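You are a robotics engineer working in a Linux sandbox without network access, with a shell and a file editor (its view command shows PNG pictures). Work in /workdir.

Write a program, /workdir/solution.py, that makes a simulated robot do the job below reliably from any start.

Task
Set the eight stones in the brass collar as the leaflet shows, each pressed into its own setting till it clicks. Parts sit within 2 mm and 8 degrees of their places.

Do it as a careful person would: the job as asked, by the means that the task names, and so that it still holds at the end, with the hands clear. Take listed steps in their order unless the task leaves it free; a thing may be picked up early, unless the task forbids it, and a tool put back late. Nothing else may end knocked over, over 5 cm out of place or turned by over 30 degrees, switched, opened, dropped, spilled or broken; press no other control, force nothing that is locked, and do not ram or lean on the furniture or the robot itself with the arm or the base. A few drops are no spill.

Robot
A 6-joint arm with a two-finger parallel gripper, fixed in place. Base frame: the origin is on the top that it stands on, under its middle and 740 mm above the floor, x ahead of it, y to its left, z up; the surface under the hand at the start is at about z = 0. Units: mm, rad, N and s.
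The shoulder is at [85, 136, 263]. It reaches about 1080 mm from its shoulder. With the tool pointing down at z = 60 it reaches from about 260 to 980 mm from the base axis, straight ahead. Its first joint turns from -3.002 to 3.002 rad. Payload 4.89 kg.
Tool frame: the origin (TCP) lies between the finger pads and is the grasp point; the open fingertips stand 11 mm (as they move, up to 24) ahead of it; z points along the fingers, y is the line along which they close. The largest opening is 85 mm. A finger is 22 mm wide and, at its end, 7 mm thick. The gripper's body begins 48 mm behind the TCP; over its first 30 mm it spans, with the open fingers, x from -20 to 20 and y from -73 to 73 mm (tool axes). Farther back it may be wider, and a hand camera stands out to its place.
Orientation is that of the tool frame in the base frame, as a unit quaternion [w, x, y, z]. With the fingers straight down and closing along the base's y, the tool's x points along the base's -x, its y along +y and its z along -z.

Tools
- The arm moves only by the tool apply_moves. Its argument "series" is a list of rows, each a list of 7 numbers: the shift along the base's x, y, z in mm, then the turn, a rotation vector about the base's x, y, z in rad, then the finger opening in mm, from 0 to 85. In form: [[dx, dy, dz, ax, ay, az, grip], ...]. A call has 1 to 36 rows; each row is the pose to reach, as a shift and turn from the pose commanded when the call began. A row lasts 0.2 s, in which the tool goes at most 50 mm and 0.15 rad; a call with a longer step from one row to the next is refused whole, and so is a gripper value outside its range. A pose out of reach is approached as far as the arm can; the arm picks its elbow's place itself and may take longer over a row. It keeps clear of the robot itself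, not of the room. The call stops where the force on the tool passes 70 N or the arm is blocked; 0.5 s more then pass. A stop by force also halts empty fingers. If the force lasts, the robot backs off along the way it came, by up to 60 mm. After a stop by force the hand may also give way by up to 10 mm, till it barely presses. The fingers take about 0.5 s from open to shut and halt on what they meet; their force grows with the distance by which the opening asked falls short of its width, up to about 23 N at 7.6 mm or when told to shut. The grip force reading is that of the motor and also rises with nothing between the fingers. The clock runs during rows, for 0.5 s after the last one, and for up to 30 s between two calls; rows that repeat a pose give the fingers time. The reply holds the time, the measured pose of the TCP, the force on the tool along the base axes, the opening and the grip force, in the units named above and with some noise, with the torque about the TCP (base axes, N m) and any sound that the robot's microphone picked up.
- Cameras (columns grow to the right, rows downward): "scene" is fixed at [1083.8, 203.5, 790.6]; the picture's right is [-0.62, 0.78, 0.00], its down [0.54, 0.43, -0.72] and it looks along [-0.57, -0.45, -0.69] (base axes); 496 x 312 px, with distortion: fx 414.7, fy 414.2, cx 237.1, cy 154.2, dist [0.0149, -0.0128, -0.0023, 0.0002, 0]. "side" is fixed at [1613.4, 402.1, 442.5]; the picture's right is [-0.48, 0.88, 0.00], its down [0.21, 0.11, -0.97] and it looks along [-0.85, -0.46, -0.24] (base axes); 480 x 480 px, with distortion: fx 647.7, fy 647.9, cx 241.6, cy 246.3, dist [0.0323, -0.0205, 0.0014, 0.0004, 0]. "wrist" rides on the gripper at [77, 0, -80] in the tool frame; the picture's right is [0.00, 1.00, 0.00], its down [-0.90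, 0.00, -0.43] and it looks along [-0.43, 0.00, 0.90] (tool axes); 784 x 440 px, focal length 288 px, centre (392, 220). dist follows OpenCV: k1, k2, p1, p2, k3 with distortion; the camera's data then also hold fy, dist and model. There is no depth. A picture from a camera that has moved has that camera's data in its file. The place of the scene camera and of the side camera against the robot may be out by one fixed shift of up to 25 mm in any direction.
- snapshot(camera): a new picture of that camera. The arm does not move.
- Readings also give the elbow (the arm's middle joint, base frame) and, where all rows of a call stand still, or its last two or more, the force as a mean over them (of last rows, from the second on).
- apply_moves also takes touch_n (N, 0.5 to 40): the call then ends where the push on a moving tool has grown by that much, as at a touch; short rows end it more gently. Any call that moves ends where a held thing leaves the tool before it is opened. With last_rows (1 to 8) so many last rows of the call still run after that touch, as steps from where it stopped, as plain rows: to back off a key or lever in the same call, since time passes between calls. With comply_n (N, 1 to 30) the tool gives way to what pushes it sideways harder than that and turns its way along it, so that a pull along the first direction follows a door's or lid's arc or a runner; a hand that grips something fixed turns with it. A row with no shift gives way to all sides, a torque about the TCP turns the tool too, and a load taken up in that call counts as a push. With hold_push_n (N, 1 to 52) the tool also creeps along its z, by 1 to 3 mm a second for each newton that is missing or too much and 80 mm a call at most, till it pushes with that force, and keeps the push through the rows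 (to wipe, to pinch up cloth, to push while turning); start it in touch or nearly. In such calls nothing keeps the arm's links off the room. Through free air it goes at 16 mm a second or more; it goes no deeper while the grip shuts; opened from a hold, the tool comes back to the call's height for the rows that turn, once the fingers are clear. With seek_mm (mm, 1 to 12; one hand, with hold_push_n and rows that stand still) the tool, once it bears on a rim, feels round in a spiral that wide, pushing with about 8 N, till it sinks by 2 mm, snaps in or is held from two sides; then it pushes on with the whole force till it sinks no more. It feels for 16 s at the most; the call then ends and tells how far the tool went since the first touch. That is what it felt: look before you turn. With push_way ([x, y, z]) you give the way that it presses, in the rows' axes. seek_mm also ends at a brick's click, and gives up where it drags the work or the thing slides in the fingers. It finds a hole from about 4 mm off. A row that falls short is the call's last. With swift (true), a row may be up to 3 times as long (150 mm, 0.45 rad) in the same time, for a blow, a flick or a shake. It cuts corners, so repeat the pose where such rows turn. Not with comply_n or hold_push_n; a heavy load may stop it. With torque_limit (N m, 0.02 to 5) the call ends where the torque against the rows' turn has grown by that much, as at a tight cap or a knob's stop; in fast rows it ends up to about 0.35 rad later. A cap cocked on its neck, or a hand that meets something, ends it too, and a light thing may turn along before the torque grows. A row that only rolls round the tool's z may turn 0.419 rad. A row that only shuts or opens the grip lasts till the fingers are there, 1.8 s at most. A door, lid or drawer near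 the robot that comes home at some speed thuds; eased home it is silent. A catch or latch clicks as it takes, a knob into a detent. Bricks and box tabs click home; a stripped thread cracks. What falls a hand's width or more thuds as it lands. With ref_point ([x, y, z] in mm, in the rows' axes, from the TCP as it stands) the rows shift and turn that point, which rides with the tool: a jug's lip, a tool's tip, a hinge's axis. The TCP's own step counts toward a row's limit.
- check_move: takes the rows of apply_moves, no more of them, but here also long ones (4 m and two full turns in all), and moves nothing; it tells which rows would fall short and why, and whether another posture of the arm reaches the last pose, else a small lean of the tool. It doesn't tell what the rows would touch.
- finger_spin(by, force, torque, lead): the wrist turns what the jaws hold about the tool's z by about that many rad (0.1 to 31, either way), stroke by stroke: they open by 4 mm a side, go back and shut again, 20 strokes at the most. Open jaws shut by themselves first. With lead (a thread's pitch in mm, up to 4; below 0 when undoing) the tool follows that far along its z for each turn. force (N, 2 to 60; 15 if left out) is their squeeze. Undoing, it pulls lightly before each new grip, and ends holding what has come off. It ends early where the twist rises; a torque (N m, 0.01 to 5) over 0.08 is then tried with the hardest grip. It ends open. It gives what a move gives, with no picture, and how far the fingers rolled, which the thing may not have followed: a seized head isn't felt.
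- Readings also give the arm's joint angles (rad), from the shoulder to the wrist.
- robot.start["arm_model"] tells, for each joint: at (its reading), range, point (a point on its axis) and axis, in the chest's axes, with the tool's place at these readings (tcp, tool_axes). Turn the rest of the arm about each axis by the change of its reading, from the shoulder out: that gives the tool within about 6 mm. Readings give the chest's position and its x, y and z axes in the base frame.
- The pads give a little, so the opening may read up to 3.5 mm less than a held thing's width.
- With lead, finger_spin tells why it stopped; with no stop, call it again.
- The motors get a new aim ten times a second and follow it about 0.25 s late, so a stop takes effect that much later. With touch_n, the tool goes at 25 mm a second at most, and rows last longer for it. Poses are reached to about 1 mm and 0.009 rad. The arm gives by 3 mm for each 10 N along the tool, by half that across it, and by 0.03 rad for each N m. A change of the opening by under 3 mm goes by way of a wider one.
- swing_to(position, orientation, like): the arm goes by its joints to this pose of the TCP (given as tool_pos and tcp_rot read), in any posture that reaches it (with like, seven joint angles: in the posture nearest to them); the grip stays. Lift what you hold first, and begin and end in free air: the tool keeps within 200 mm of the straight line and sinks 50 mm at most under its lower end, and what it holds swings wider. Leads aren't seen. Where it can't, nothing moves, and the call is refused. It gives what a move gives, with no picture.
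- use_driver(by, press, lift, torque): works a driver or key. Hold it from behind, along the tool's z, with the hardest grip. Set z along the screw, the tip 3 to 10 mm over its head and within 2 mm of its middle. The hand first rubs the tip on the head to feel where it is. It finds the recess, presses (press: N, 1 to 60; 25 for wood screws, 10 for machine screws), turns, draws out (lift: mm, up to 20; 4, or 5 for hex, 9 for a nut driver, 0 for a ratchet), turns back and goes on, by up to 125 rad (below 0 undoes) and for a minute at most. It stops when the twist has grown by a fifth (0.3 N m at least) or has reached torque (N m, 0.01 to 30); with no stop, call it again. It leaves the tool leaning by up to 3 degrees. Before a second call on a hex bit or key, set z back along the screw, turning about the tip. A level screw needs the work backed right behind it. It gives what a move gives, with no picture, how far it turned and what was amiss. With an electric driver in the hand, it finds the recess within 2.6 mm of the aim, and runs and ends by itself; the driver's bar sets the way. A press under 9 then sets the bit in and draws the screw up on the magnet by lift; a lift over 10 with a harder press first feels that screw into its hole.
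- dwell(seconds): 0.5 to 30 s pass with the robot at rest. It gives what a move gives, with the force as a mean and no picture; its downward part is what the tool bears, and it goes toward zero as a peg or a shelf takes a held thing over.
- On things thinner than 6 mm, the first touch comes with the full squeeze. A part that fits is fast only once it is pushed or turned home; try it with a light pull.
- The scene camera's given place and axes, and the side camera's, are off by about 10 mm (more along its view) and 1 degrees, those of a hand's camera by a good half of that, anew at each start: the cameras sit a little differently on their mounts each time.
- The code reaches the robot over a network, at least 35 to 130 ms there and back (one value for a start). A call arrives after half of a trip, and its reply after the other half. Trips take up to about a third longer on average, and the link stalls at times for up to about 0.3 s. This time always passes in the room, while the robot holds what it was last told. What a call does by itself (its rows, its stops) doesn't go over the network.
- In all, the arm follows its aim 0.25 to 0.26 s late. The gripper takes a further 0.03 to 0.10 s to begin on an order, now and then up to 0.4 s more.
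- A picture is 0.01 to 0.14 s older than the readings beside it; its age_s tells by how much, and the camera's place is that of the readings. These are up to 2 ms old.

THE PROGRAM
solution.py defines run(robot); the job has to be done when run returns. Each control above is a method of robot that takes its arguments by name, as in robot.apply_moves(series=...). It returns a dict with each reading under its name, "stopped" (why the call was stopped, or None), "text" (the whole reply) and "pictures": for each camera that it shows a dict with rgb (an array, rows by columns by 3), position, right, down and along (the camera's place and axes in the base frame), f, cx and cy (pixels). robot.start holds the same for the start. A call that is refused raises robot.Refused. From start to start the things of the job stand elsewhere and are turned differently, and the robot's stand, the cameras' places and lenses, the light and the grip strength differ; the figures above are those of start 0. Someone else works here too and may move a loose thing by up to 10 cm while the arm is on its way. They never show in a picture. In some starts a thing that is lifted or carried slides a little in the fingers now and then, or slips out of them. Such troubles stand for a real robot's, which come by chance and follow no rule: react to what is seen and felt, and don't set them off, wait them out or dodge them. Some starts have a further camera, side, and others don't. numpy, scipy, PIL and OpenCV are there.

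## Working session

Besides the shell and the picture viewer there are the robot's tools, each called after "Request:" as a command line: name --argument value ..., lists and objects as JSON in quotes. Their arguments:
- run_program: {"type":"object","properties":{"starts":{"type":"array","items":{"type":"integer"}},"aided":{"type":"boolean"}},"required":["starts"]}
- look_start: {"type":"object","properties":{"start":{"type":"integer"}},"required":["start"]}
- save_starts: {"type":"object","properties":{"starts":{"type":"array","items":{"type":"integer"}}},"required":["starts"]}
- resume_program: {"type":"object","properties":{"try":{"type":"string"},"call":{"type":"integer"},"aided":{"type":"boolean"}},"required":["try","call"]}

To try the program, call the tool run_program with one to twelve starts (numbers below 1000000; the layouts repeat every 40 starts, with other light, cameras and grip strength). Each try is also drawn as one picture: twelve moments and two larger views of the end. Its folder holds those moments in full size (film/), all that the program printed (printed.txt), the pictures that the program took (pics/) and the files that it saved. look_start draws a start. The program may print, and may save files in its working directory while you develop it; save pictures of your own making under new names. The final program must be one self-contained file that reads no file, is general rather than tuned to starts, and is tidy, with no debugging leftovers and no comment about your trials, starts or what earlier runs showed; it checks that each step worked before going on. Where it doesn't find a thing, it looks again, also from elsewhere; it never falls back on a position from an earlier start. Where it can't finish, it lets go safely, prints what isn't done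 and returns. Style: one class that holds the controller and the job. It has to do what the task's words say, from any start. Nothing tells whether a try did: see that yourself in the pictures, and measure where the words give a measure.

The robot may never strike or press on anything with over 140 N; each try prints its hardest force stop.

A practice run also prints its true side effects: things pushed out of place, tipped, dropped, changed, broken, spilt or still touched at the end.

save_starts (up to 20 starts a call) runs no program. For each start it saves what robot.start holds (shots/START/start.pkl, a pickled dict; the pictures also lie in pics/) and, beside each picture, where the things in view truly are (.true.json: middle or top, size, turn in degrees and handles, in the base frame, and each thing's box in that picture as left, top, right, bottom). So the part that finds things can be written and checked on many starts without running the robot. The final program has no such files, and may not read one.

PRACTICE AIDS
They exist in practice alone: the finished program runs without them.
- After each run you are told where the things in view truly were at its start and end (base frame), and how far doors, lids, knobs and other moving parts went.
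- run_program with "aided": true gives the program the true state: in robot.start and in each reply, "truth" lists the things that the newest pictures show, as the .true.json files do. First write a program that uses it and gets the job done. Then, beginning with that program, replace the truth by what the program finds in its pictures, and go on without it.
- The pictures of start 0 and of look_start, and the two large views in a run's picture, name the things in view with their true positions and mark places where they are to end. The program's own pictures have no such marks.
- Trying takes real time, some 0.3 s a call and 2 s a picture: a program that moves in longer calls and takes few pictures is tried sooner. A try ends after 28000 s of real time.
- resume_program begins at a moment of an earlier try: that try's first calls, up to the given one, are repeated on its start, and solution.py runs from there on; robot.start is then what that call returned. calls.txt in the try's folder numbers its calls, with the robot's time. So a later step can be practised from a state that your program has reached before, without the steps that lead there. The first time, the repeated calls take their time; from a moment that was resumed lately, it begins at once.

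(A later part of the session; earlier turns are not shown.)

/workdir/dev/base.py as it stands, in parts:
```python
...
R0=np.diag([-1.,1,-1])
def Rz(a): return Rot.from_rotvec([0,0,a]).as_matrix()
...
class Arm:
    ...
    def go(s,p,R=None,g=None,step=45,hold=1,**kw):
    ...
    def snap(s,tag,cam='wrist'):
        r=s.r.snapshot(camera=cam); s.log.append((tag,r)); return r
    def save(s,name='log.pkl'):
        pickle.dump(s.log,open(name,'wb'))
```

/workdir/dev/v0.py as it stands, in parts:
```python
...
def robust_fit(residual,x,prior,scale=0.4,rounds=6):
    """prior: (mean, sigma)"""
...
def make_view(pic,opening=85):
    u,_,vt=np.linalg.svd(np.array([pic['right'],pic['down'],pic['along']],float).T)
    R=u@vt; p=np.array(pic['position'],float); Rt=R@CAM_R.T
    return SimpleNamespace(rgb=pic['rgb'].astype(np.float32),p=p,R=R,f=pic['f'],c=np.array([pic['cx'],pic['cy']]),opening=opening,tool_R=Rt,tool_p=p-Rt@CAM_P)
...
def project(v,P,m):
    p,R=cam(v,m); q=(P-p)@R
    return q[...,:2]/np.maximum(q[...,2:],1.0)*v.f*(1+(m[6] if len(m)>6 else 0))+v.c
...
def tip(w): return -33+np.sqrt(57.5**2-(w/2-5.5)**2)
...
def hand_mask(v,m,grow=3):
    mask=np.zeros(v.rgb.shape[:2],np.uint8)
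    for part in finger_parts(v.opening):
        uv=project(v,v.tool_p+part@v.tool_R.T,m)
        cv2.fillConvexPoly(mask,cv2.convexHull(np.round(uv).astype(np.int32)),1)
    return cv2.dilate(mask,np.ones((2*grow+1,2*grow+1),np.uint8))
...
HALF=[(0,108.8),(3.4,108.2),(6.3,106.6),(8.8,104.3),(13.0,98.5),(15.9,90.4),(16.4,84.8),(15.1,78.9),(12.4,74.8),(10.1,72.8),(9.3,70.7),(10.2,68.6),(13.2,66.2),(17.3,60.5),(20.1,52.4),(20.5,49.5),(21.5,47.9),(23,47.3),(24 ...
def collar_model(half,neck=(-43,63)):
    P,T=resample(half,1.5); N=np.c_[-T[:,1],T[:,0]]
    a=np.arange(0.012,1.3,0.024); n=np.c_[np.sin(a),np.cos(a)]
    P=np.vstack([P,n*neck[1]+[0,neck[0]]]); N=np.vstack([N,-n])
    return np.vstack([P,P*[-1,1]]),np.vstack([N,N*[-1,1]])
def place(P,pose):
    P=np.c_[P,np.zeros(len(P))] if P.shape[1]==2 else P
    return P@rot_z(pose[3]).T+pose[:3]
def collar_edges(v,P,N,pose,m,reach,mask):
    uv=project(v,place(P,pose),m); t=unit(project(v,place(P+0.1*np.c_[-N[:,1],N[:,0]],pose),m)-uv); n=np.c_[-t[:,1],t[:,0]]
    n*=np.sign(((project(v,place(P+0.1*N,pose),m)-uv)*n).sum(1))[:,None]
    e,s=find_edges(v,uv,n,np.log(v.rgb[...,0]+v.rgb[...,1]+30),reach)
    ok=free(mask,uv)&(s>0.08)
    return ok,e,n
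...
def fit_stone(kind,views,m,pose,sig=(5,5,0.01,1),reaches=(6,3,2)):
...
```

```bash
cd /workdir; cat > dev/exp2.py <<'EOF'
np.set_printoptions(suppress=True,linewidth=200,precision=2)
def run(robot):
    a=Arm(robot); m=np.array([2.22,.67,-2.0,.0027,-.0018,-.0026])
    known={}
    def look(tag):
        r=a.snap(tag); r['opening']=a.last['opening']; v=make_view(r['pictures']['wrist'],a.last['opening']); v.truth=r.get('truth'); return v
    def rep(tag,r=None):
        r=r or a.last
        print(tag,'t',r['t'],'err',np.array(r['tool_pos'])-a.p,'pos',r['tool_pos'],'F',r['force'],r.get('mean force'),'T',r['torque'],'op',r['opening'],r['grip_force'],r['stopped'],{k:v for k,v in r.items() if k not in KEYS})
    KEYS=set(a.go([520,-100,150]).keys())|{'mean force'}
    P,N=collar_model(HALF)
    col=np.array([450,-302,16.4,0.])
    def fit_collar(v,x,extra=None):
        mask=hand_mask(v,m,4)
        x0=x.copy()
        for reach in (5,3,2):
            ok,e,n=collar_edges(v,P,N,x,m,reach,mask)
            f=lambda x:((project(v,place(P[ok],x),m)-e[ok])*n[ok]).sum(1)
            x,r,H=robust_fit(f,x,(x0,[3,3,.01,.05]))
        print('   collar',x[:3],np.degrees(x[3]).round(2),ok.sum(),np.median(abs(r)).round(2)); return x
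    jobs=[('jade',[595,-191],(75.3,-18.8),18,0),('coral',[580,-393],(37.24,33.84),24,0),('turquoise',[658,-93],(0,46.4),30,1),('coral',[316,-388],(-37.24,33.84),24,0)]
    for kind,pos,slot,width,mode in jobs:
        a.go([a.p[0],a.p[1],130],g=85); a.go([pos[0]-20,pos[1],130],R0)
        for k in range(2):
            v=look(kind+'_find%d'%k)
            c=[t for t in v.truth if kind in t['name'] and np.hypot(*(np.array(t['centre'][:2])-pos))<130]
            if not c: break
            t=min(c,key=lambda t:np.hypot(*(np.array(t['centre'][:2])-pos))); pos=np.array(t['centre'][:2]); print(t)
            syaw=np.radians(t['yaw'])
            if kind=='jade': syaw=0
            if kind=='coral': syaw=(syaw+np.pi/6)%(np.pi/3)-np.pi/6
            if kind=='turquoise': syaw=(syaw+np.pi)%np.pi-np.pi
            gy=syaw+(np.pi/2 if kind=='turquoise' else 0)
            R=Rz(gy)@R0
            a.go([pos[0],pos[1],70],R,g=width+16)
        if not c: continue
        v=look(kind+'0')
        x,n,e=fit_stone(kind,[v],m,[*pos,0.6,syaw]); print(x,n,e)
        a.go([x[0],x[1],45]); a.go([x[0],x[1],tip(width)+5.3],step=10); rep('down')
        a.go(a.p,g=0,hold=3); rep('shut'); v=look(kind+'2'); x2,n,e=fit_stone(kind,[v],m,x); print(x2,n,e,v.tool_p)
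        held=v.tool_R.T@(x2[:3]-v.tool_p); print('held',held)
        a.go(a.p+[0,0,40]); rep('lift')
        R=Rz(np.radians(100) if kind=='jade' else gy-x2[3])@R0
        goal=place(np.array([slot]),col)[0]
        a.go(goal-R@held+[0,0,25],R); a.go(goal-R@held+[0,0,8]); rep('hover')
        for i in range(4):
            v=look(kind+'h%d'%i); col=fit_collar(v,col); goal=place(np.array([slot]),col)[0]
            s=v.tool_p+v.tool_R@held; x3,n,e=fit_stone(kind,[v],m,np.r_[s,0]); print('pred',s,'seen',x3,n,e,'off',x3[:2]-goal[:2])
            d=np.r_[goal[:2]-x3[:2],0]
            if np.linalg.norm(d)<0.4 or i==3: break
            q=a.p+d; a.go(q,hold=0); rep('corr')
        for i in range(22):
            a.go(a.p-[0,0,1.0],hold=1); rep('press')
            if a.last['force'][2]>45 or a.last['stopped'] or 'click' in a.last['text']: break
        print(a.last['text']); look(kind+'p')
        a.go(a.p,g=width+5,hold=2); rep('open'); a.go(a.p+[0,0,40]); rep('up'); a.go(a.p,g=85,hold=3); v=look(kind+'after'); print(fit_stone(kind,[v],m,np.r_[goal,0],sig=(5,5,5,1))); print([t for t in v.truth if kind in t['name']])
        col=fit_collar(v,col)
    a.save()
EOF
cat dev/base.py dev/v0.py dev/exp2.py > solution.py
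```

```text
(no output)
```

Request:
run_program --starts '[0]' --aided true

```text
start 0: the program ran to its end; ended at 170 s after 179 calls; force stops 0; side effects: none; picture: runs/009_start0/film.png
truly, at the start (base frame, mm): oval turquoise stone middle [658.0, -93.0, 7.0], turned -54.0 degrees; teardrop amber stone middle [182.0, -47.0, 7.0], turned 96.0 degrees; six-sided coral stone middle [316.0, -388.0, 7.0], turned -125.0 degrees; six-sided coral stone middle [580.0, -393.0, 7.0], turned 49.0 degrees; square lapis stone middle [886.0, -267.0, 7.0], turned 119.0 degrees; square lapis stone middle [254.0, -439.0, 7.0], turned -51.0 degrees; round jade stone middle [595.0, -191.0, 7.0], turned -114.0 degrees; round jade stone middle [257.0, -114.0, 11.0], turned -144.0 degrees; stone tray middle [228.0, -162.0, 5.0], turned 159.0 degrees; brass collar middle [450.0, -302.0, 17.0], turned 180.0 degrees
truly, at the end (base frame, mm): oval turquoise stone middle [450.0, -256.0, 23.0], turned 0.0 degrees; teardrop amber stone middle [182.0, -47.0, 7.0], turned 96.0 degrees; six-sided coral stone middle [413.0, -269.0, 23.0], turned -120.0 degrees; six-sided coral stone middle [488.0, -269.0, 23.0], turned 60.0 degrees; square lapis stone middle [886.0, -267.0, 7.0], turned 119.0 degrees; square lapis stone middle [254.0, -439.0, 7.0], turned -51.0 degrees; round jade stone middle [595.0, -189.0, 7.0], turned -118.0 degrees; round jade stone middle [257.0, -114.0, 11.0], turned -144.0 degrees; brass collar middle [450.0, -303.0, 17.0], turned -180.0 degrees; stone tray middle [228.0, -162.0, 5.0], turned 159.0 degrees; stone tray middle [710.0, -290.0, 5.0], turned -180.0 degrees; leaflet middle [361.0, -603.0, 133.0], turned -175.0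 degrees
 0.03, -0.06] op 24.2 22.9 None {}
press t 156.4 err [-0.24 -0.26  5.3 ] pos [412.7, -268.8, 45.5] F [-1.0, 0.7, 13.6] None T [-0.05, 0.01, -0.08] op 24.2 22.9 None {}
press t 157.4 err [-0.24 -0.26  6.2 ] pos [412.7, -268.8, 45.4] F [-0.7, 0.3, 16.5] None T [0.03, 0.05, -0.05] op 24.2 22.5 None {}
press t 158.4 err [-0.24 -0.26  7.2 ] pos [412.7, -268.8, 45.4] F [-0.5, 1.0, 15.3] None T [0.04, 0.05, -0.07] op 24.2 22.8 None {}
press t 159.4 err [-0.04 -0.66  7.3 ] pos [412.9, -269.2, 44.5] F [-2.8, 3.7, 19.2] None T [0.05, 0.1, -0.07] op 24.2 23.2 None {}
press t 160.3 err [-0.04 -0.66  8.3 ] pos [412.9, -269.2, 44.5] F [-2.1, 2.5, 22.9] None T [0.08, 0.12, -0.07] op 24.2 22.4 None {}
press t 161.3 err [-0.04 -0.66  9.3 ] pos [412.9, -269.2, 44.5] F [-2.9, 3.6, 25.6] None T [0.13, 0.15, -0.12] op 24.2 22.5 None {}
press t 162.3 err [-0.14 -0.66 10.2 ] pos [412.8, -269.2, 44.4] F [-0.3, 5.4, 30.9] None T [0.15, 0.15, -0.09] op 24.2 22.5 None {}
press t 163.3 err [-0.14 -0.66 11.2 ] pos [412.8, -269.2, 44.4] F [-0.5, 6.0, 31.2] None T [0.13, 0.14, -0.07] op 24.2 22.9 None {}
press t 164.3 err [-0.14 -0.66 12.2 ] pos [412.8, -269.2, 44.4] F [-1.0, 7.5, 37.1] None T [0.14, 0.19, -0.09] op 24.2 22.5 None {}
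press t 165.2 err [-0.04 -0.66 13.2 ] pos [412.9, -269.2, 44.4] F [-3.8, 5.3, 37.1] None T [0.12, 0.21, -0.07] op 24.2 23.0 None {}
t: 165.2
tool_pos: [412.9, -269.2, 44.4]
tcp_rot: [0.003, -0.008, 1.0, 0.001]
force: [-3.8, 5.3, 37.1]
torque: [0.12, 0.21, -0.07]
opening: 24.2
grip_force: 23.0
joint angles: [-0.962, 0.428, 0.0, 2.332, 2.761, 1.566, -0.976]
elbow: [168.6, -141.1, 648.3]
joints allow a turn about the tool's z of: [4.014, -1.92]
chest position: [-0.2, 0.0, 263.1]
chest axes: [[1.0, 0.0, 0.0005], [0.0, 1.0, -0.0003], [-0.0005, 0.0003, 1.0]]
open t 167.6 err [ 0.06 -0.76 13.4 ] pos [413.0, -269.3, 44.6] F [-0.5, 0.4, -0.3] [0.12, 0.18, -0.02] T [0.03, 0.0, 0.01] op 28.8 0.1 None {'heard': 'pop'}
up t 168.6 err [ 0.56 -1.36 -0.1 ] pos [413.5, -269.9, 71.1] F [-0.4, 0.4, -0.7] None T [-0.02, -0.03, 0.01] op 28.8 0.0 None {}
(array([ 411.59, -268.5 ,   19.56,   -0.  ]), 109, np.float64(0.26205503665024943))
[{'name': 'six-sided coral stone', 'centre': [413.0, -269.0, 23.0], 'size': [28.0, 24.0, 13.0], 'yaw': -120.0, 'tilt': 0, 'foot_top_z': [17.0, 30.0]}, {'name': 'six-sided coral stone', 'centre': [488.0, -269.0, 23.0], 'size': [28.0, 24.0, 13.0], 'yaw': 60.0, 'tilt': 0, 'foot_top_z': [17.0, 30.0]}]
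   collar [ 450.5  -302.34   16.4 ] 0.18 317 0.2
```

```bash
cd /workdir; cat runs/009_start0/printed.txt | grep -v "^\(t:\|tool_pos\|tcp_rot\|force\|torque\|opening\|grip_\|joint\|elbow\|chest\)" | cut -c1-230
```

```text
{'name': 'round jade stone', 'centre': [595.0, -191.0, 7.0], 'size': [18.0, 18.0, 13.0], 'yaw': -114.0, 'tilt': 0, 'foot_top_z': [0.0, 13.0]}
{'name': 'round jade stone', 'centre': [595.0, -191.0, 7.0], 'size': [18.0, 18.0, 13.0], 'yaw': -114.0, 'tilt': 0, 'foot_top_z': [0.0, 13.0]}
[ 595.34 -190.67    0.6    -0.01] 69 0.07397361056536496
down t 8.9 err [0.06 1.37 1.11] pos [595.4, -189.3, 30.8] F [0.7, -0.1, -0.3] None T [0.01, 0.02, -0.03] op 33.9 0.1 None {}
shut t 10.5 err [0.56 0.87 4.21] pos [595.9, -189.8, 33.9] F [0.0, 0.2, 6.2] [-0.37, 0.34, 5.21] T [-0.03, -0.02, 0.01] op 16.1 22.0 None {}
[ 596.77 -189.75    0.6     0.08] 48 0.14296258332041034 [ 595.98 -189.42   33.87]
held [-0.71 -0.21 33.27]
lift t 11.6 err [0. 0. 0.] pos [594.5, -190.4, 64.3] F [0.4, 0.6, -0.5] None T [-0.01, -0.01, 0.01] op 0.0 18.0 stopped in row 2: the held thing left the tool; the commanded pose is now the measured one {'stopped in row 2': 'the h
hover t 16.0 err [-0.02  1.34  0.33] pos [525.2, -320.2, 58.0] F [-0.1, 0.2, 0.5] None T [0.01, 0.0, -0.02] op 0.0 18.1 None {}
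   collar [ 448.64 -300.44   16.4 ] -0.13 111 0.39
pred [ 525.17 -319.17   24.77] seen [ 525.19 -318.81   24.77   -0.  ] 1 0.002812123360114245 off [1.3 0.6]
corr t 16.8 err [-0.52  0.24  0.33] pos [523.4, -321.9, 58.0] F [0.2, 0.3, -0.5] None T [0.0, -0.01, -0.01] op 0.0 18.5 None {}
   collar [ 448.84 -300.43   16.4 ] -0.17 110 0.35
pred [ 523.52 -320.39   24.65] seen [ 525.06 -324.56   24.65   -0.09] 5 0.047588991323483376 off [ 0.97 -5.11]
corr t 17.7 err [-1.05  0.13  0.03] pos [521.9, -316.9, 57.7] F [0.2, 0.1, -0.2] None T [-0.02, 0.0, -0.01] op 0.0 18.3 None {}
   collar [ 448.96 -300.6    16.4 ] -0.32 122 0.29
numpy/_core/fromnumeric.py:3860: RuntimeWarning: Mean of empty slice.
  return _methods._mean(a, axis=axis, dtype=dtype,
numpy/_core/_methods.py:144: RuntimeWarning: invalid value encountered in scalar divide
  ret = ret.dtype.type(ret / rcount)
pred [ 522.02 -315.71   24.53] seen [ 522.02 -315.71   24.53    0.  ] 0 nan off [-2.13  4.11]
corr t 18.6 err [-0.68  1.34  0.03] pos [524.4, -319.8, 57.7] F [0.3, 0.0, -0.3] None T [0.01, -0.03, 0.03] op 0.0 18.2 None {}
   collar [ 448.51 -300.45   16.4 ] -0.05 115 0.32
pred [ 524.17 -318.91   24.51] seen [ 524.17 -318.91   24.51    0.  ] 0 nan off [0.38 0.42]
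press t 19.7 err [-0.18  1.64  0.63] pos [524.9, -319.5, 57.3] F [0.4, 0.3, 0.4] None T [0.03, 0.03, -0.05] op 0.0 18.0 None {}
press t 20.7 err [0.22 0.64 0.43] pos [525.3, -320.5, 56.1] F [0.4, -0.4, 1.2] None T [0.02, 0.02, -0.02] op 0.0 18.5 None {}
press t 21.7 err [0.22 0.74 0.73] pos [525.3, -320.4, 55.4] F [-0.4, -0.4, -0.3] None T [-0.03, 0.04, 0.03] op 0.0 18.5 None {}
press t 22.6 err [0.52 0.74 0.43] pos [525.6, -320.4, 54.1] F [-0.1, 0.3, 0.3] None T [0.05, 0.0, -0.01] op 0.0 18.8 None {}
press t 23.6 err [0.22 0.74 0.33] pos [525.3, -320.4, 53.0] F [0.0, 0.8, 0.4] None T [0.0, 0.02, 0.0] op 0.0 19.1 None {}
press t 24.6 err [-0.38  0.14  0.43] pos [524.7, -321.0, 52.1] F [-1.4, 0.3, -0.1] None T [0.02, 0.01, 0.0] op 0.0 18.0 None {}
press t 25.6 err [-0.38  0.14  0.63] pos [524.7, -321.0, 51.3] F [-0.3, 0.7, 1.1] None T [-0.02, 0.0, -0.02] op 0.0 18.4 None {}
press t 26.6 err [-0.18  0.04 -0.17] pos [524.9, -321.1, 49.5] F [-0.4, -0.2, 0.0] None T [0.02, -0.03, 0.0] op 0.0 18.2 None {}
press t 27.6 err [0.42 0.54 0.13] pos [525.5, -320.6, 48.8] F [-0.3, -0.3, 0.1] None T [0.03, 0.02, -0.03] op 0.0 18.8 None {}
press t 28.5 err [-0.28  0.14 -0.17] pos [524.8, -321.0, 47.5] F [0.2, -0.1, 0.0] None T [-0.04, -0.02, 0.01] op 0.0 18.8 None {}
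press t 29.5 err [-0.28  0.04 -0.17] pos [524.8, -321.1, 46.5] F [-0.8, -1.3, 0.4] None T [0.01, 0.02, 0.01] op 0.0 18.3 None {}
press t 30.5 err [-0.28  0.24 -0.07] pos [524.8, -320.9, 45.6] F [-0.1, -0.2, -0.3] None T [-0.01, 0.03, 0.02] op 0.0 18.7 None {}
press t 31.5 err [-0.68  0.94  0.83] pos [524.4, -320.2, 45.5] F [-0.2, 0.7, 0.2] None T [-0.01, -0.02, 0.01] op 0.0 18.2 None {}
press t 32.4 err [-0.48  0.64  0.73] pos [524.6, -320.5, 44.4] F [-0.4, -0.2, -0.1] None T [0.03, -0.02, 0.02] op 0.0 18.7 None {}
press t 33.4 err [-0.48  0.64  1.73] pos [524.6, -320.5, 44.4] F [-0.4, -0.2, 2.7] None T [-0.02, 0.03, 0.03] op 0.0 12.9 None {}
press t 34.4 err [ 0.32 -0.26  2.63] pos [525.4, -321.4, 44.3] F [-0.1, 0.3, 7.3] None T [-0.03, -0.01, -0.03] op 0.0 13.2 None {}
press t 35.4 err [ 0.32 -0.26  3.63] pos [525.4, -321.4, 44.3] F [-0.9, -0.5, 9.7] None T [0.03, 0.03, -0.01] op 0.0 12.6 None {}
press t 36.4 err [ 0.32 -0.26  4.63] pos [525.4, -321.4, 44.3] F [-0.3, -0.2, 12.2] None T [0.03, 0.07, -0.02] op 0.0 13.2 None {}
press t 37.3 err [ 1.02 -0.26  5.63] pos [526.1, -321.4, 44.3] F [-4.8, 0.4, 15.8] None T [0.02, 0.06, -0.01] op 0.0 12.9 None {}
press t 38.3 err [ 1.02 -0.26  6.63] pos [526.1, -321.4, 44.3] F [-4.2, 0.1, 18.2] None T [0.0, 0.1, 0.03] op 0.0 13.5 None {}
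press t 39.3 err [ 1.02 -0.26  7.63] pos [526.1, -321.4, 44.3] F [-2.6, 1.9, 21.0] None T [0.06, 0.05, -0.02] op 0.0 13.0 None {}
press t 40.3 err [ 1.02 -0.26  8.53] pos [526.1, -321.4, 44.2] F [-3.8, 2.5, 23.0] None T [0.1, 0.08, -0.06] op 0.0 12.6 None {}
open t 42.3 err [ 0.62 -0.46  9.23] pos [525.7, -321.6, 44.9] F [-0.8, 0.5, 2.2] [-0.6, 0.19, 1.85] T [-0.03, -0.03, -0.01] op 22.9 0.1 None {}
up t 43.3 err [-0.78  1.74  0.53] pos [524.3, -319.4, 76.2] F [0.2, 1.2, -1.0] None T [0.0, -0.01, 0.02] op 22.9 0.1 None {}
(array([ 521.51, -319.19,   17.5 ,   -0.11]), 17, np.float64(0.8613625964003127))
[{'name': 'round jade stone', 'centre': [595.0, -189.0, 7.0], 'size': [18.0, 18.0, 13.0], 'yaw': -118.0, 'tilt': 0, 'foot_top_z': [0.0, 13.0]}, {'name': 'round jade stone', 'centre': [257.0, -114.0, 11.0], 'size': [18.0, 18.0, 13.
   collar [ 449.29 -301.77   16.4 ] -0.51 295 0.44
{'name': 'six-sided coral stone', 'centre': [580.0, -393.0, 7.0], 'size': [28.0, 24.0, 13.0], 'yaw': 49.0, 'tilt': 0, 'foot_top_z': [0.0, 13.0]}
{'name': 'six-sided coral stone', 'centre': [580.0, -393.0, 7.0], 'size': [28.0, 24.0, 13.0], 'yaw': 49.0, 'tilt': 0, 'foot_top_z': [0.0, 13.0]}
[ 580.2  -391.96    0.6    -0.2 ] 98 0.1179197727306133
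down t 54.3 err [0.9  0.76 0.67] pos [581.1, -391.2, 30.1] F [-0.2, 0.1, -0.4] None T [0.01, 0.01, -0.01] op 40.0 0.1 None {}
shut t 55.9 err [0.9  0.76 0.57] pos [581.1, -391.2, 30.0] F [0.8, 0.0, 0.4] [0.04, -0.11, -0.02] T [0.04, 0.01, 0.0] op 23.9 22.5 None {}
[ 580.28 -391.12    0.6    -0.2 ] 70 0.31656382129068406 [ 581.14 -390.95   30.01]
held [ 0.89 -0.15 29.41]
lift t 57.0 err [ 0.9  -0.54  0.17] pos [581.1, -392.5, 69.6] F [0.7, 0.2, 1.1] None T [0.0, -0.01, 0.01] op 23.9 23.0 None {}
hover t 59.5 err [-0.61 -1.39 -1.31] pos [487.1, -269.5, 52.5] F [-0.6, 1.1, -0.4] None T [0.01, -0.03, 0.02] op 23.9 22.8 None {}
   collar [ 449.89 -302.43   16.4 ] -0.17 267 0.24
pred [ 486.28 -269.14   23.19] seen [ 486.46 -269.22   23.19    0.  ] 60 0.16110984644245516 off [-0.77 -0.51]
corr t 60.4 err [-0.58 -1.11 -1.31] pos [487.9, -268.7, 52.5] F [0.7, 0.1, 0.1] None T [0.02, -0.03, 0.02] op 23.9 23.2 None {}
   collar [ 450.08 -302.22   16.4 ] -0.19 268 0.24
pred [ 487.28 -268.34   23.19] seen [ 487.41 -268.5    23.19    0.01] 61 0.1793827546010981 off [-0.02  0.  ]
press t 61.5 err [-0.78 -1.21 -1.31] pos [487.7, -268.8, 51.5] F [-0.5, -0.6, -0.9] None T [0.03, 0.01, 0.0] op 23.9 22.8 None {}
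press t 62.5 err [ 0.32 -0.51 -0.61] pos [488.8, -268.1, 51.2] F [0.4, 0.0, 0.6] None T [0.01, 0.01, -0.01] op 23.9 23.0 None {}
press t 63.5 err [ 0.22 -0.81 -0.51] pos [488.7, -268.4, 50.3] F [0.0, 0.1, -0.5] None T [-0.01, 0.01, -0.01] op 23.9 22.5 None {}
press t 64.5 err [ 0.02 -0.61 -0.71] pos [488.5, -268.2, 49.1] F [-0.7, -0.5, -0.3] None T [-0.01, 0.0, -0.02] op 23.9 22.3 None {}
press t 65.5 err [ 0.02 -0.61  0.39] pos [488.5, -268.2, 49.2] F [0.3, 0.2, -0.8] None T [-0.01, 0.0, -0.04] op 23.9 22.1 None {}
press t 66.4 err [-0.08 -0.81 -0.31] pos [488.4, -268.4, 47.5] F [0.7, 0.1, 2.5] None T [-0.01, 0.01, -0.02] op 23.9 22.8 None {}
press t 67.4 err [-0.08 -0.71  0.69] pos [488.4, -268.3, 47.5] F [0.3, 1.1, 2.0] None T [-0.02, 0.03, -0.01] op 23.9 23.0 None {}
press t 68.4 err [-0.18 -0.61  0.59] pos [488.3, -268.2, 46.4] F [0.3, 0.3, 2.7] None T [-0.15, 0.04, -0.01] op 23.9 22.9 None {'heard': 'snap'}
press t 69.4 err [-0.18 -0.61  1.59] pos [488.3, -268.2, 46.4] F [-0.6, 1.5, 5.9] None T [-0.09, 0.08, -0.02] op 23.9 23.2 None {}
press t 70.4 err [-0.48 -0.61  2.59] pos [488.0, -268.2, 46.4] F [3.4, 0.0, 7.4] None T [-0.08, 0.04, 0.01] op 23.9 23.3 None {}
press t 71.3 err [-0.48 -0.61  3.59] pos [488.0, -268.2, 46.4] F [0.8, -2.3, 8.6] None T [-0.04, -0.02, 0.02] op 23.9 23.1 None {}
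press t 72.3 err [-0.08 -0.61  4.49] pos [488.4, -268.2, 46.3] F [-2.8, -1.1, 11.7] None T [-0.03, 0.07, 0.0] op 23.9 23.0 None {}
press t 73.4 err [-0.08 -0.51  5.49] pos [488.4, -268.1, 46.3] F [-3.1, -1.9, 16.0] None T [-0.02, 0.06, 0.03] op 23.9 22.6 None {}
press t 74.4 err [-0.08 -0.31  5.69] pos [488.4, -267.9, 45.5] F [-4.9, 0.6, 16.9] None T [0.04, 0.13, 0.0] op 23.9 22.4 None {}
press t 75.4 err [-0.08 -0.31  6.19] pos [488.4, -267.9, 45.0] F [-1.0, 1.2, 17.4] None T [0.05, 0.03, 0.02] op 23.9 22.2 None {}
press t 76.4 err [ 0.22 -0.51  6.49] pos [488.7, -268.1, 44.3] F [-2.5, 3.7, 19.9] None T [0.07, 0.16, -0.01] op 23.9 22.9 None {}
press t 77.3 err [ 0.22 -0.51  7.49] pos [488.7, -268.1, 44.3] F [-2.0, 2.0, 21.1] None T [0.06, 0.14, 0.0] op 23.9 23.3 None {}
press t 78.3 err [ 0.32 -0.41  8.49] pos [488.8, -268.0, 44.3] F [-4.2, 0.1, 23.9] None T [0.11, 0.21, 0.0] op 23.9 23.0 None {}
press t 79.3 err [ 0.32 -0.41  9.49] pos [488.8, -268.0, 44.3] F [-3.0, 2.3, 26.3] None T [0.05, 0.2, 0.0] op 23.9 22.9 None {}
press t 80.3 err [ 0.32 -0.41 10.39] pos [488.8, -268.0, 44.2] F [-8.1, 3.4, 30.8] None T [0.11, 0.24, -0.01] op 23.9 23.0 None {}
press t 81.3 err [ 0.42 -0.41 11.39] pos [488.9, -268.0, 44.2] F [-7.4, 4.2, 32.1] None T [0.09, 0.23, -0.03] op 23.9 22.6 None {}
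press t 82.2 err [ 0.42 -0.51 12.39] pos [488.9, -268.1, 44.2] F [-8.5, 3.9, 33.0] None T [0.08, 0.27, -0.04] op 23.9 22.8 None {}
open t 84.2 err [ 0.32 -0.41 12.49] pos [488.8, -268.0, 44.3] F [0.0, 0.2, -0.8] [-0.17, 0.03, 0.31] T [-0.01, 0.01, 0.05] op 28.9 0.2 None {'heard': 'pop'}
up t 85.2 err [0.82 0.39 1.99] pos [489.3, -267.2, 73.8] F [-0.3, -0.7, -0.2] None T [-0.02, 0.0, 0.01] op 28.9 0.0 None {}
(array([ 486.32, -267.49,   19.77,    0.02]), 106, np.float64(0.21729269844207882))
[{'name': 'six-sided coral stone', 'centre': [316.0, -388.0, 7.0], 'size': [28.0, 24.0, 13.0], 'yaw': -125.0, 'tilt': 0, 'foot_top_z': [0.0, 13.0]}, {'name': 'six-sided coral stone', 'centre': [488.0, -268.0, 23.0], 'size': [28.0,
   collar [ 450.54 -301.3    16.4 ] -0.0 337 0.2
{'name': 'oval turquoise stone', 'centre': [658.0, -93.0, 7.0], 'size': [30.0, 40.0, 13.0], 'yaw': -54.0, 'tilt': 0, 'foot_top_z': [0.0, 13.0]}
{'name': 'oval turquoise stone', 'centre': [658.0, -93.0, 7.0], 'size': [30.0, 40.0, 13.0], 'yaw': -54.0, 'tilt': 0, 'foot_top_z': [0.0, 13.0]}
[657.63 -92.57   0.6   -0.95] 128 0.0863125017240241
down t 95.4 err [ 1.27  0.27 -0.51] pos [658.9, -92.3, 28.5] F [-0.7, -0.6, -0.5] None T [0.01, -0.01, 0.0] op 46.1 0.1 None {}
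shut t 97.0 err [ 1.27  0.27 -0.41] pos [658.9, -92.3, 28.6] F [0.1, -0.6, -0.6] [-0.11, 0.16, -0.05] T [0.01, 0.0, 0.01] op 29.6 22.6 None {}
[657.71 -92.88   0.6   -0.95] 110 0.11075171531645846 [658.93 -91.9   28.43]
held [ 1.61 -0.03 27.83]
lift t 98.0 err [ 0.47  1.27 -2.11] pos [658.1, -91.3, 66.9] F [0.0, 0.2, 0.3] None T [-0.04, 0.0, 0.02] op 29.6 22.7 None {}
hover t 101.2 err [0.4  0.29 0.07] pos [450.9, -253.0, 52.3] F [0.3, -0.7, -1.1] None T [0.01, -0.01, -0.01] op 29.6 23.2 None {}
   collar [ 449.93 -301.35   16.4 ] -0.0 323 0.26
pred [ 450.56 -254.     24.72] seen [ 450.56 -254.07   24.72   -0.02] 112 0.15938369866128632 off [0.62 0.88]
corr t 102.1 err [0.12 0.77 0.47] pos [450.0, -253.4, 52.7] F [-0.7, -0.3, -0.5] None T [0.03, 0.0, 0.0] op 29.6 22.7 None {}
   collar [ 450.13 -301.14   16.4 ] -0.02 323 0.3
pred [ 449.99 -254.48   24.83] seen [ 449.88 -254.53   24.83   -0.01] 110 0.20163881676683215 off [-0.26  0.21]
press t 103.2 err [0.02 0.67 0.27] pos [449.9, -253.5, 51.5] F [0.2, 0.3, -0.4] None T [-0.01, 0.02, -0.01] op 29.6 22.7 None {}
press t 104.2 err [0.22 0.57 0.17] pos [450.1, -253.6, 50.4] F [-0.3, -0.6, -0.2] None T [-0.02, 0.01, 0.0] op 29.6 22.3 None {}
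press t 105.2 err [ 0.32  0.77 -0.13] pos [450.2, -253.4, 49.1] F [0.3, -0.8, 0.2] None T [0.0, 0.03, 0.01] op 29.6 22.3 None {}
press t 106.1 err [ 0.72 -0.13 -0.13] pos [450.6, -254.3, 48.1] F [-0.7, -0.1, -1.2] None T [-0.01, 0.03, 0.01] op 29.6 22.3 None {}
press t 107.1 err [ 0.62 -0.13 -0.13] pos [450.5, -254.3, 47.1] F [0.1, 0.8, -0.3] None T [0.0, -0.03, 0.0] op 29.6 23.2 None {}
press t 108.1 err [ 0.82 -0.03  0.07] pos [450.7, -254.2, 46.3] F [0.0, 0.7, 0.5] None T [-0.03, 0.0, -0.01] op 29.6 22.7 None {}
press t 109.1 err [ 0.92  0.07 -0.23] pos [450.8, -254.1, 45.0] F [-1.1, -0.1, 1.8] None T [0.03, -0.01, 0.0] op 29.6 22.8 None {'heard': 'snap'}
press t 110.1 err [ 0.42 -0.43  0.77] pos [450.3, -254.6, 45.0] F [1.1, 1.2, 3.7] None T [0.0, -0.03, -0.02] op 29.6 22.7 None {}
press t 111.0 err [-0.28 -0.43  1.87] pos [449.6, -254.6, 45.1] F [1.9, 0.1, 5.4] None T [-0.03, 0.07, -0.03] op 29.6 22.8 None {}
press t 112.0 err [-0.18 -0.43  2.77] pos [449.7, -254.6, 45.0] F [-1.7, 1.0, 9.6] None T [0.0, 0.02, 0.01] op 29.6 23.0 None {}
press t 113.0 err [-0.18 -0.43  3.77] pos [449.7, -254.6, 45.0] F [-1.2, 1.5, 8.8] None T [0.03, 0.01, 0.03] op 29.6 22.7 None {}
press t 114.0 err [-0.18 -0.43  4.77] pos [449.7, -254.6, 45.0] F [-1.7, 2.1, 11.1] None T [0.02, 0.11, 0.03] op 29.6 23.1 None {}
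press t 115.0 err [-0.18 -0.43  5.77] pos [449.7, -254.6, 45.0] F [-1.9, 2.7, 14.6] None T [0.04, 0.06, 0.02] op 29.6 22.9 None {}
press t 116.0 err [-0.18 -0.43  6.57] pos [449.7, -254.6, 44.8] F [-3.4, 3.2, 16.9] None T [0.07, 0.08, 0.03] op 29.6 22.9 None {}
press t 116.9 err [-0.08 -0.63  6.67] pos [449.8, -254.8, 43.9] F [-3.2, 0.8, 19.6] None T [-0.01, 0.12, 0.01] op 29.6 23.3 None {}
press t 117.9 err [ 0.02 -0.63  7.67] pos [449.9, -254.8, 43.9] F [-3.6, 0.1, 19.5] None T [-0.02, 0.16, 0.01] op 29.6 23.0 None {}
press t 118.9 err [ 0.02 -0.73  8.67] pos [449.9, -254.9, 43.9] F [-3.6, 5.0, 23.3] None T [0.04, 0.16, -0.03] op 29.6 22.9 None {}
press t 119.9 err [-0.08 -0.63  9.67] pos [449.8, -254.8, 43.9] F [-2.8, 3.8, 27.2] None T [0.06, 0.18, -0.02] op 29.6 23.1 None {}
press t 120.9 err [-0.08 -0.63 10.57] pos [449.8, -254.8, 43.8] F [-3.1, 3.9, 31.0] None T [0.03, 0.16, 0.03] op 29.6 22.5 None {}
press t 121.8 err [ 0.02 -0.63 11.57] pos [449.9, -254.8, 43.8] F [-5.6, 1.8, 33.4] None T [0.06, 0.14, -0.03] op 29.6 22.2 None {}
press t 122.8 err [ 0.02 -0.63 12.57] pos [449.9, -254.8, 43.8] F [-6.0, 3.3, 33.2] None T [0.03, 0.21, -0.06] op 29.6 22.6 None {}
press t 123.8 err [ 0.02 -0.63 13.57] pos [449.9, -254.8, 43.8] F [-3.9, 4.8, 33.9] None T [0.02, 0.21, -0.02] op 29.6 23.0 None {}
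open t 126.2 err [-0.08 -0.73 13.77] pos [449.8, -254.9, 44.0] F [0.9, -0.1, 0.4] [-0.22, -0.14, 0.34] T [0.01, -0.02, 0.0] op 35.6 0.0 None {'heard': 'pop'}
up t 127.2 err [-1.48  0.97  1.67] pos [448.4, -253.2, 71.9] F [-0.1, 1.1, -0.1] None T [0.04, 0.01, -0.04] op 35.6 0.1 None {}
(array([ 450.27, -257.11,   19.08,   -0.02]), 137, np.float64(0.24149624984936097))
[{'name': 'oval turquoise stone', 'centre': [451.0, -257.0, 23.0], 'size': [30.0, 40.0, 13.0], 'yaw': 0.0, 'tilt': 0, 'foot_top_z': [17.0, 30.0]}]
   collar [ 450.29 -302.38   16.4 ] -0.1 387 0.3
{'name': 'six-sided coral stone', 'centre': [316.0, -388.0, 7.0], 'size': [28.0, 24.0, 13.0], 'yaw': -125.0, 'tilt': 0, 'foot_top_z': [0.0, 13.0]}
{'name': 'six-sided coral stone', 'centre': [316.0, -388.0, 7.0], 'size': [28.0, 24.0, 13.0], 'yaw': -125.0, 'tilt': 0, 'foot_top_z': [0.0, 13.0]}
[ 316.12 -387.13    0.6    -0.09] 98 0.08186618589973901
down t 138.0 err [-0.62  1.43 -0.23] pos [315.5, -385.7, 29.2] F [0.7, -0.7, 0.2] None T [0.01, 0.0, -0.02] op 40.0 0.0 None {}
shut t 139.8 err [-0.52  1.43 -0.23] pos [315.6, -385.7, 29.2] F [0.3, 0.4, -0.1] [-0.18, -0.08, -0.07] T [0.0, 0.0, 0.02] op 24.2 22.5 None {}
[ 316.01 -385.49    0.6    -0.11] 71 0.13273133521880345 [ 315.78 -385.34   29.4 ]
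held [-0.17  0.06 28.8 ]
lift t 140.8 err [0.38 2.03 1.47] pos [316.5, -385.1, 70.9] F [0.4, -0.4, -0.1] None T [-0.01, -0.01, -0.01] op 24.2 23.1 None {}
hover t 143.4 err [ 0.36 -0.56  0.7 ] pos [413.3, -269.1, 53.9] F [0.9, 0.6, -0.1] None T [0.01, -0.02, -0.02] op 24.2 22.9 None {}
   collar [ 450.9  -302.51   16.4 ] -0.0 142 0.18
pred [ 413.77 -268.44   25.16] seen [ 413.72 -268.68   25.16    0.01] 62 0.1907807176544876 off [ 0.06 -0.01]
press t 144.4 err [ 0.46 -0.26  0.  ] pos [413.4, -268.8, 52.2] F [0.1, -0.2, -0.6] None T [0.01, -0.04, 0.04] op 24.2 22.7 None {}
press t 145.4 err [ 0.56 -0.76  0.  ] pos [413.5, -269.3, 51.2] F [-0.2, 0.7, 0.5] None T [0.01, 0.02, -0.03] op 24.2 22.8 None {}
press t 146.4 err [ 0.56 -0.76  1.1 ] pos [413.5, -269.3, 51.3] F [-1.0, -1.0, -1.1] None T [0.02, -0.01, -0.01] op 24.2 22.7 None {}
press t 147.4 err [-0.14  0.24  0.  ] pos [412.8, -268.3, 49.2] F [0.3, -0.4, 0.4] None T [-0.01, -0.01, -0.03] op 24.2 22.3 None {}
press t 148.4 err [-0.14  0.44 -0.4 ] pos [412.8, -268.1, 47.8] F [-1.1, 0.2, 0.3] None T [0.02, 0.0, -0.01] op 24.2 22.4 None {}
press t 149.3 err [-0.14  0.44  0.6 ] pos [412.8, -268.1, 47.8] F [-0.2, -0.6, 0.5] None T [-0.01, 0.0, -0.02] op 24.2 23.0 None {}
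press t 150.3 err [-0.04  0.14  0.7 ] pos [412.9, -268.4, 46.9] F [-0.4, 0.1, -0.5] None T [0.02, -0.02, -0.02] op 24.2 22.3 None {}
press t 151.3 err [-0.54 -0.26  0.4 ] pos [412.4, -268.8, 45.6] F [0.0, 0.2, -0.9] None T [-0.1, -0.01, -0.04] op 24.2 22.8 None {'heard': 'snap'}
press t 152.3 err [-0.54 -0.26  1.4 ] pos [412.4, -268.8, 45.6] F [-1.2, 0.9, 2.9] None T [-0.08, -0.01, -0.01] op 24.2 22.9 None {}
press t 153.3 err [-0.14 -0.26  2.3 ] pos [412.8, -268.8, 45.5] F [-1.8, -0.9, 5.6] None T [-0.15, 0.04, -0.04] op 24.2 22.8 None {}
press t 154.3 err [-0.24 -0.26  3.3 ] pos [412.7, -268.8, 45.5] F [1.1, -0.4, 4.9] None T [-0.09, 0.0, -0.02] op 24.2 23.0 None {}
press t 155.2 err [-0.24 -0.26  4.3 ] pos [412.7, -268.8, 45.5] F [0.4, 0.5, 7.4] None T [-0.12, 0.03, -0.06] op 24.2 22.9 None {}
press t 156.4 err [-0.24 -0.26  5.3 ] pos [412.7, -268.8, 45.5] F [-1.0, 0.7, 13.6] None T [-0.05, 0.01, -0.08] op 24.2 22.9 None {}
press t 157.4 err [-0.24 -0.26  6.2 ] pos [412.7, -268.8, 45.4] F [-0.7, 0.3, 16.5] None T [0.03, 0.05, -0.05] op 24.2 22.5 None {}
press t 158.4 err [-0.24 -0.26  7.2 ] pos [412.7, -268.8, 45.4] F [-0.5, 1.0, 15.3] None T [0.04, 0.05, -0.07] op 24.2 22.8 None {}
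press t 159.4 err [-0.04 -0.66  7.3 ] pos [412.9, -269.2, 44.5] F [-2.8, 3.7, 19.2] None T [0.05, 0.1, -0.07] op 24.2 23.2 None {}
press t 160.3 err [-0.04 -0.66  8.3 ] pos [412.9, -269.2, 44.5] F [-2.1, 2.5, 22.9] None T [0.08, 0.12, -0.07] op 24.2 22.4 None {}
press t 161.3 err [-0.04 -0.66  9.3 ] pos [412.9, -269.2, 44.5] F [-2.9, 3.6, 25.6] None T [0.13, 0.15, -0.12] op 24.2 22.5 None {}
press t 162.3 err [-0.14 -0.66 10.2 ] pos [412.8, -269.2, 44.4] F [-0.3, 5.4, 30.9] None T [0.15, 0.15, -0.09] op 24.2 22.5 None {}
press t 163.3 err [-0.14 -0.66 11.2 ] pos [412.8, -269.2, 44.4] F [-0.5, 6.0, 31.2] None T [0.13, 0.14, -0.07] op 24.2 22.9 None {}
press t 164.3 err [-0.14 -0.66 12.2 ] pos [412.8, -269.2, 44.4] F [-1.0, 7.5, 37.1] None T [0.14, 0.19, -0.09] op 24.2 22.5 None {}
press t 165.2 err [-0.04 -0.66 13.2 ] pos [412.9, -269.2, 44.4] F [-3.8, 5.3, 37.1] None T [0.12, 0.21, -0.07] op 24.2 23.0 None {}
open t 167.6 err [ 0.06 -0.76 13.4 ] pos [413.0, -269.3, 44.6] F [-0.5, 0.4, -0.3] [0.12, 0.18, -0.02] T [0.03, 0.0, 0.01] op 28.8 0.1 None {'heard': 'pop'}
up t 168.6 err [ 0.56 -1.36 -0.1 ] pos [413.5, -269.9, 71.1] F [-0.4, 0.4, -0.7] None T [-0.02, -0.03, 0.01] op 28.8 0.0 None {}
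(array([ 411.59, -268.5 ,   19.56,   -0.  ]), 109, np.float64(0.26205503665024943))
[{'name': 'six-sided coral stone', 'centre': [413.0, -269.0, 23.0], 'size': [28.0, 24.0, 13.0], 'yaw': -120.0, 'tilt': 0, 'foot_top_z': [17.0, 30.0]}, {'name': 'six-sided coral stone', 'centre': [488.0, -269.0, 23.0], 'size': [28.
   collar [ 450.5  -302.34   16.4 ] 0.18 317 0.2
```

View /workdir/runs/009_start0/film.png

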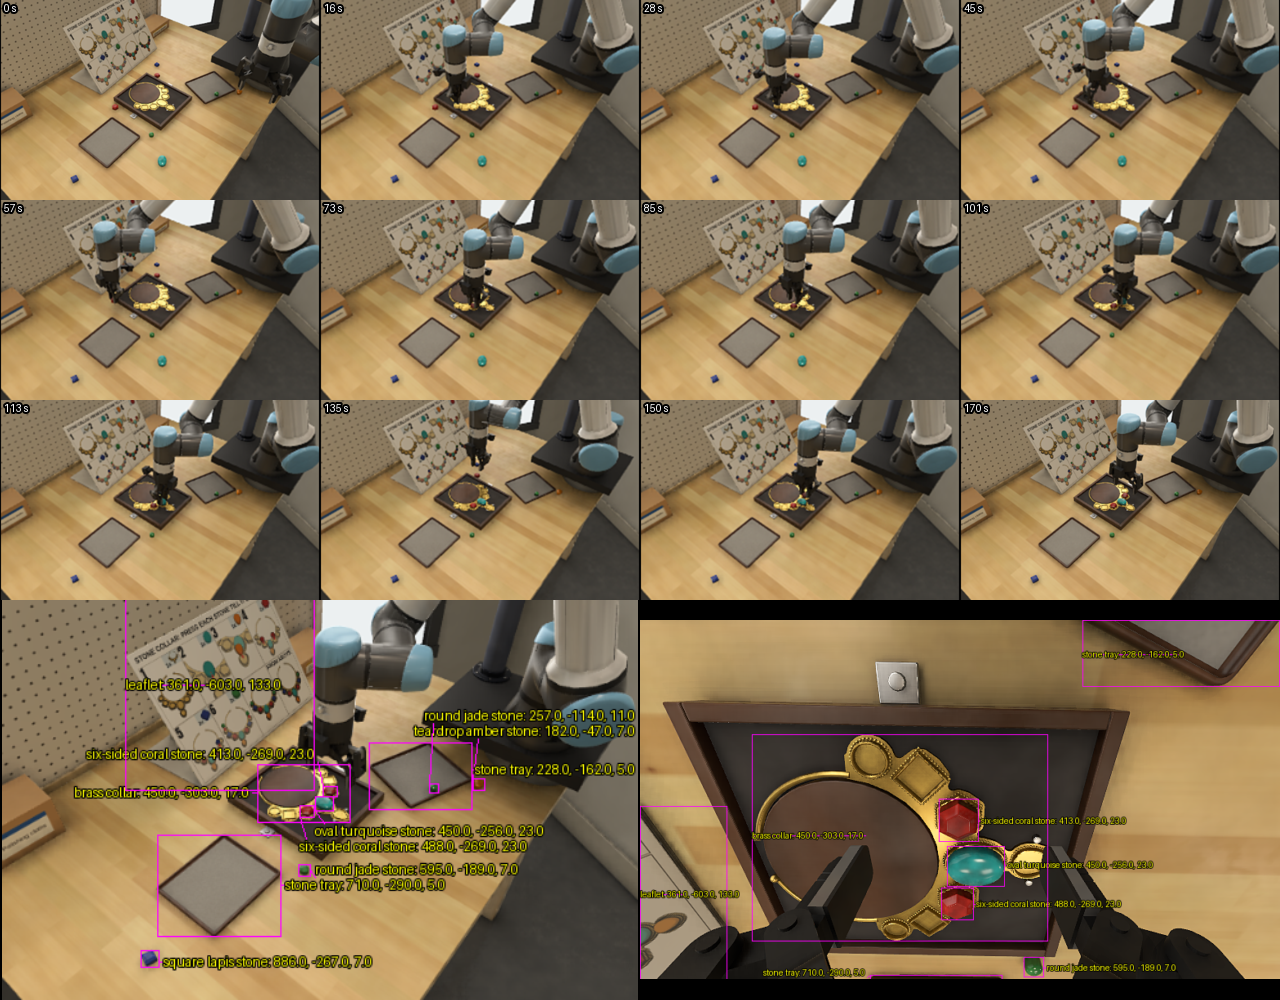

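```bash
cd /workdir; cut -c1-200 runs/009_start0/calls.txt | sed -n '40,90p'; tail -5 runs/009_start0/calls.txt | cut -c1-200
```

```text
40 36.4 s apply_moves
41 37.3 s apply_moves
42 38.3 s apply_moves
43 39.3 s apply_moves
44 40.3 s apply_moves
45 40.3 s snapshot
46 42.3 s apply_moves
47 43.3 s apply_moves
48 45.1 s apply_moves
49 45.2 s snapshot
50 46.4 s apply_moves
51 49.7 s apply_moves
52 49.8 s snapshot
53 51.0 s apply_moves
54 51.1 s snapshot
55 52.0 s apply_moves
56 52.1 s snapshot
57 53.1 s apply_moves
58 54.3 s apply_moves
59 55.9 s apply_moves
60 56.0 s snapshot
61 57.0 s apply_moves
62 58.6 s apply_moves
63 59.5 s apply_moves
64 59.6 s snapshot
65 60.4 s apply_moves
66 60.5 s snapshot
67 61.5 s apply_moves
68 62.5 s apply_moves
69 63.5 s apply_moves
70 64.5 s apply_moves
71 65.5 s apply_moves
72 66.4 s apply_moves
73 67.4 s apply_moves
74 68.4 s apply_moves
75 69.4 s apply_moves
76 70.4 s apply_moves
77 71.3 s apply_moves
78 72.3 s apply_moves
79 73.4 s apply_moves
80 74.4 s apply_moves
81 75.4 s apply_moves
82 76.4 s apply_moves
83 77.3 s apply_moves
84 78.3 s apply_moves
85 79.3 s apply_moves
86 80.3 s apply_moves
87 81.3 s apply_moves
88 82.2 s apply_moves
89 82.3 s snapshot
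90 84.2 s apply_moves
175 165.3 s snapshot
176 167.6 s apply_moves
177 168.6 s apply_moves
178 170.3 s apply_moves
179 170.4 s snapshot
```

```bash
cd /workdir; cat > dev/exp3.py <<'EOF'
np.set_printoptions(suppress=True,linewidth=200,precision=2)
def run(robot):
    a=Arm(robot); a.g=0; m=np.array([2.22,.67,-2.0,.0027,-.0018,-.0026])
    def rep(tag,r=None):
        r=r or a.last
        print(tag,'t',r['t'],'pos',r['tool_pos'],'cmd z %.1f'%a.p[2],'F',r.get('mean force',r['force']),'T',r['torque'],'op',r['opening'],r['grip_force'],(r['stopped'] or '')[:60],r.get('heard',''))
    rep('start')
    p0=a.p.copy()
    a.go(p0,g=29,hold=2); rep('open')
    a.go(p0+[0,0,15]); rep('up')
    a.go(p0); rep('down')
    a.go(p0,g=0,hold=3); rep('shut')
    for i in range(8):
        a.go(a.p+[0,0,1.0]); rep('pull')
    a.go(p0+[0,0,1.5],step=1); rep('back')
    a.go(a.p,g=29,hold=2); rep('open')
    a.go(p0+[0,0,20]); rep('up')
    a.go(a.p,g=0,hold=3); rep('shut')
    a.go([p0[0],p0[1],57]); rep('above')
    for i in range(12):
        a.go(a.p-[0,0,1.0]); rep('press')
    a.go(p0+[0,0,20]); rep('up')
    r=a.snap('x'); print([t for t in r['truth'] if 'coral' in t['name']])
EOF
cat dev/base.py dev/v0.py dev/exp3.py > solution.py
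```

```text
(no output)
```

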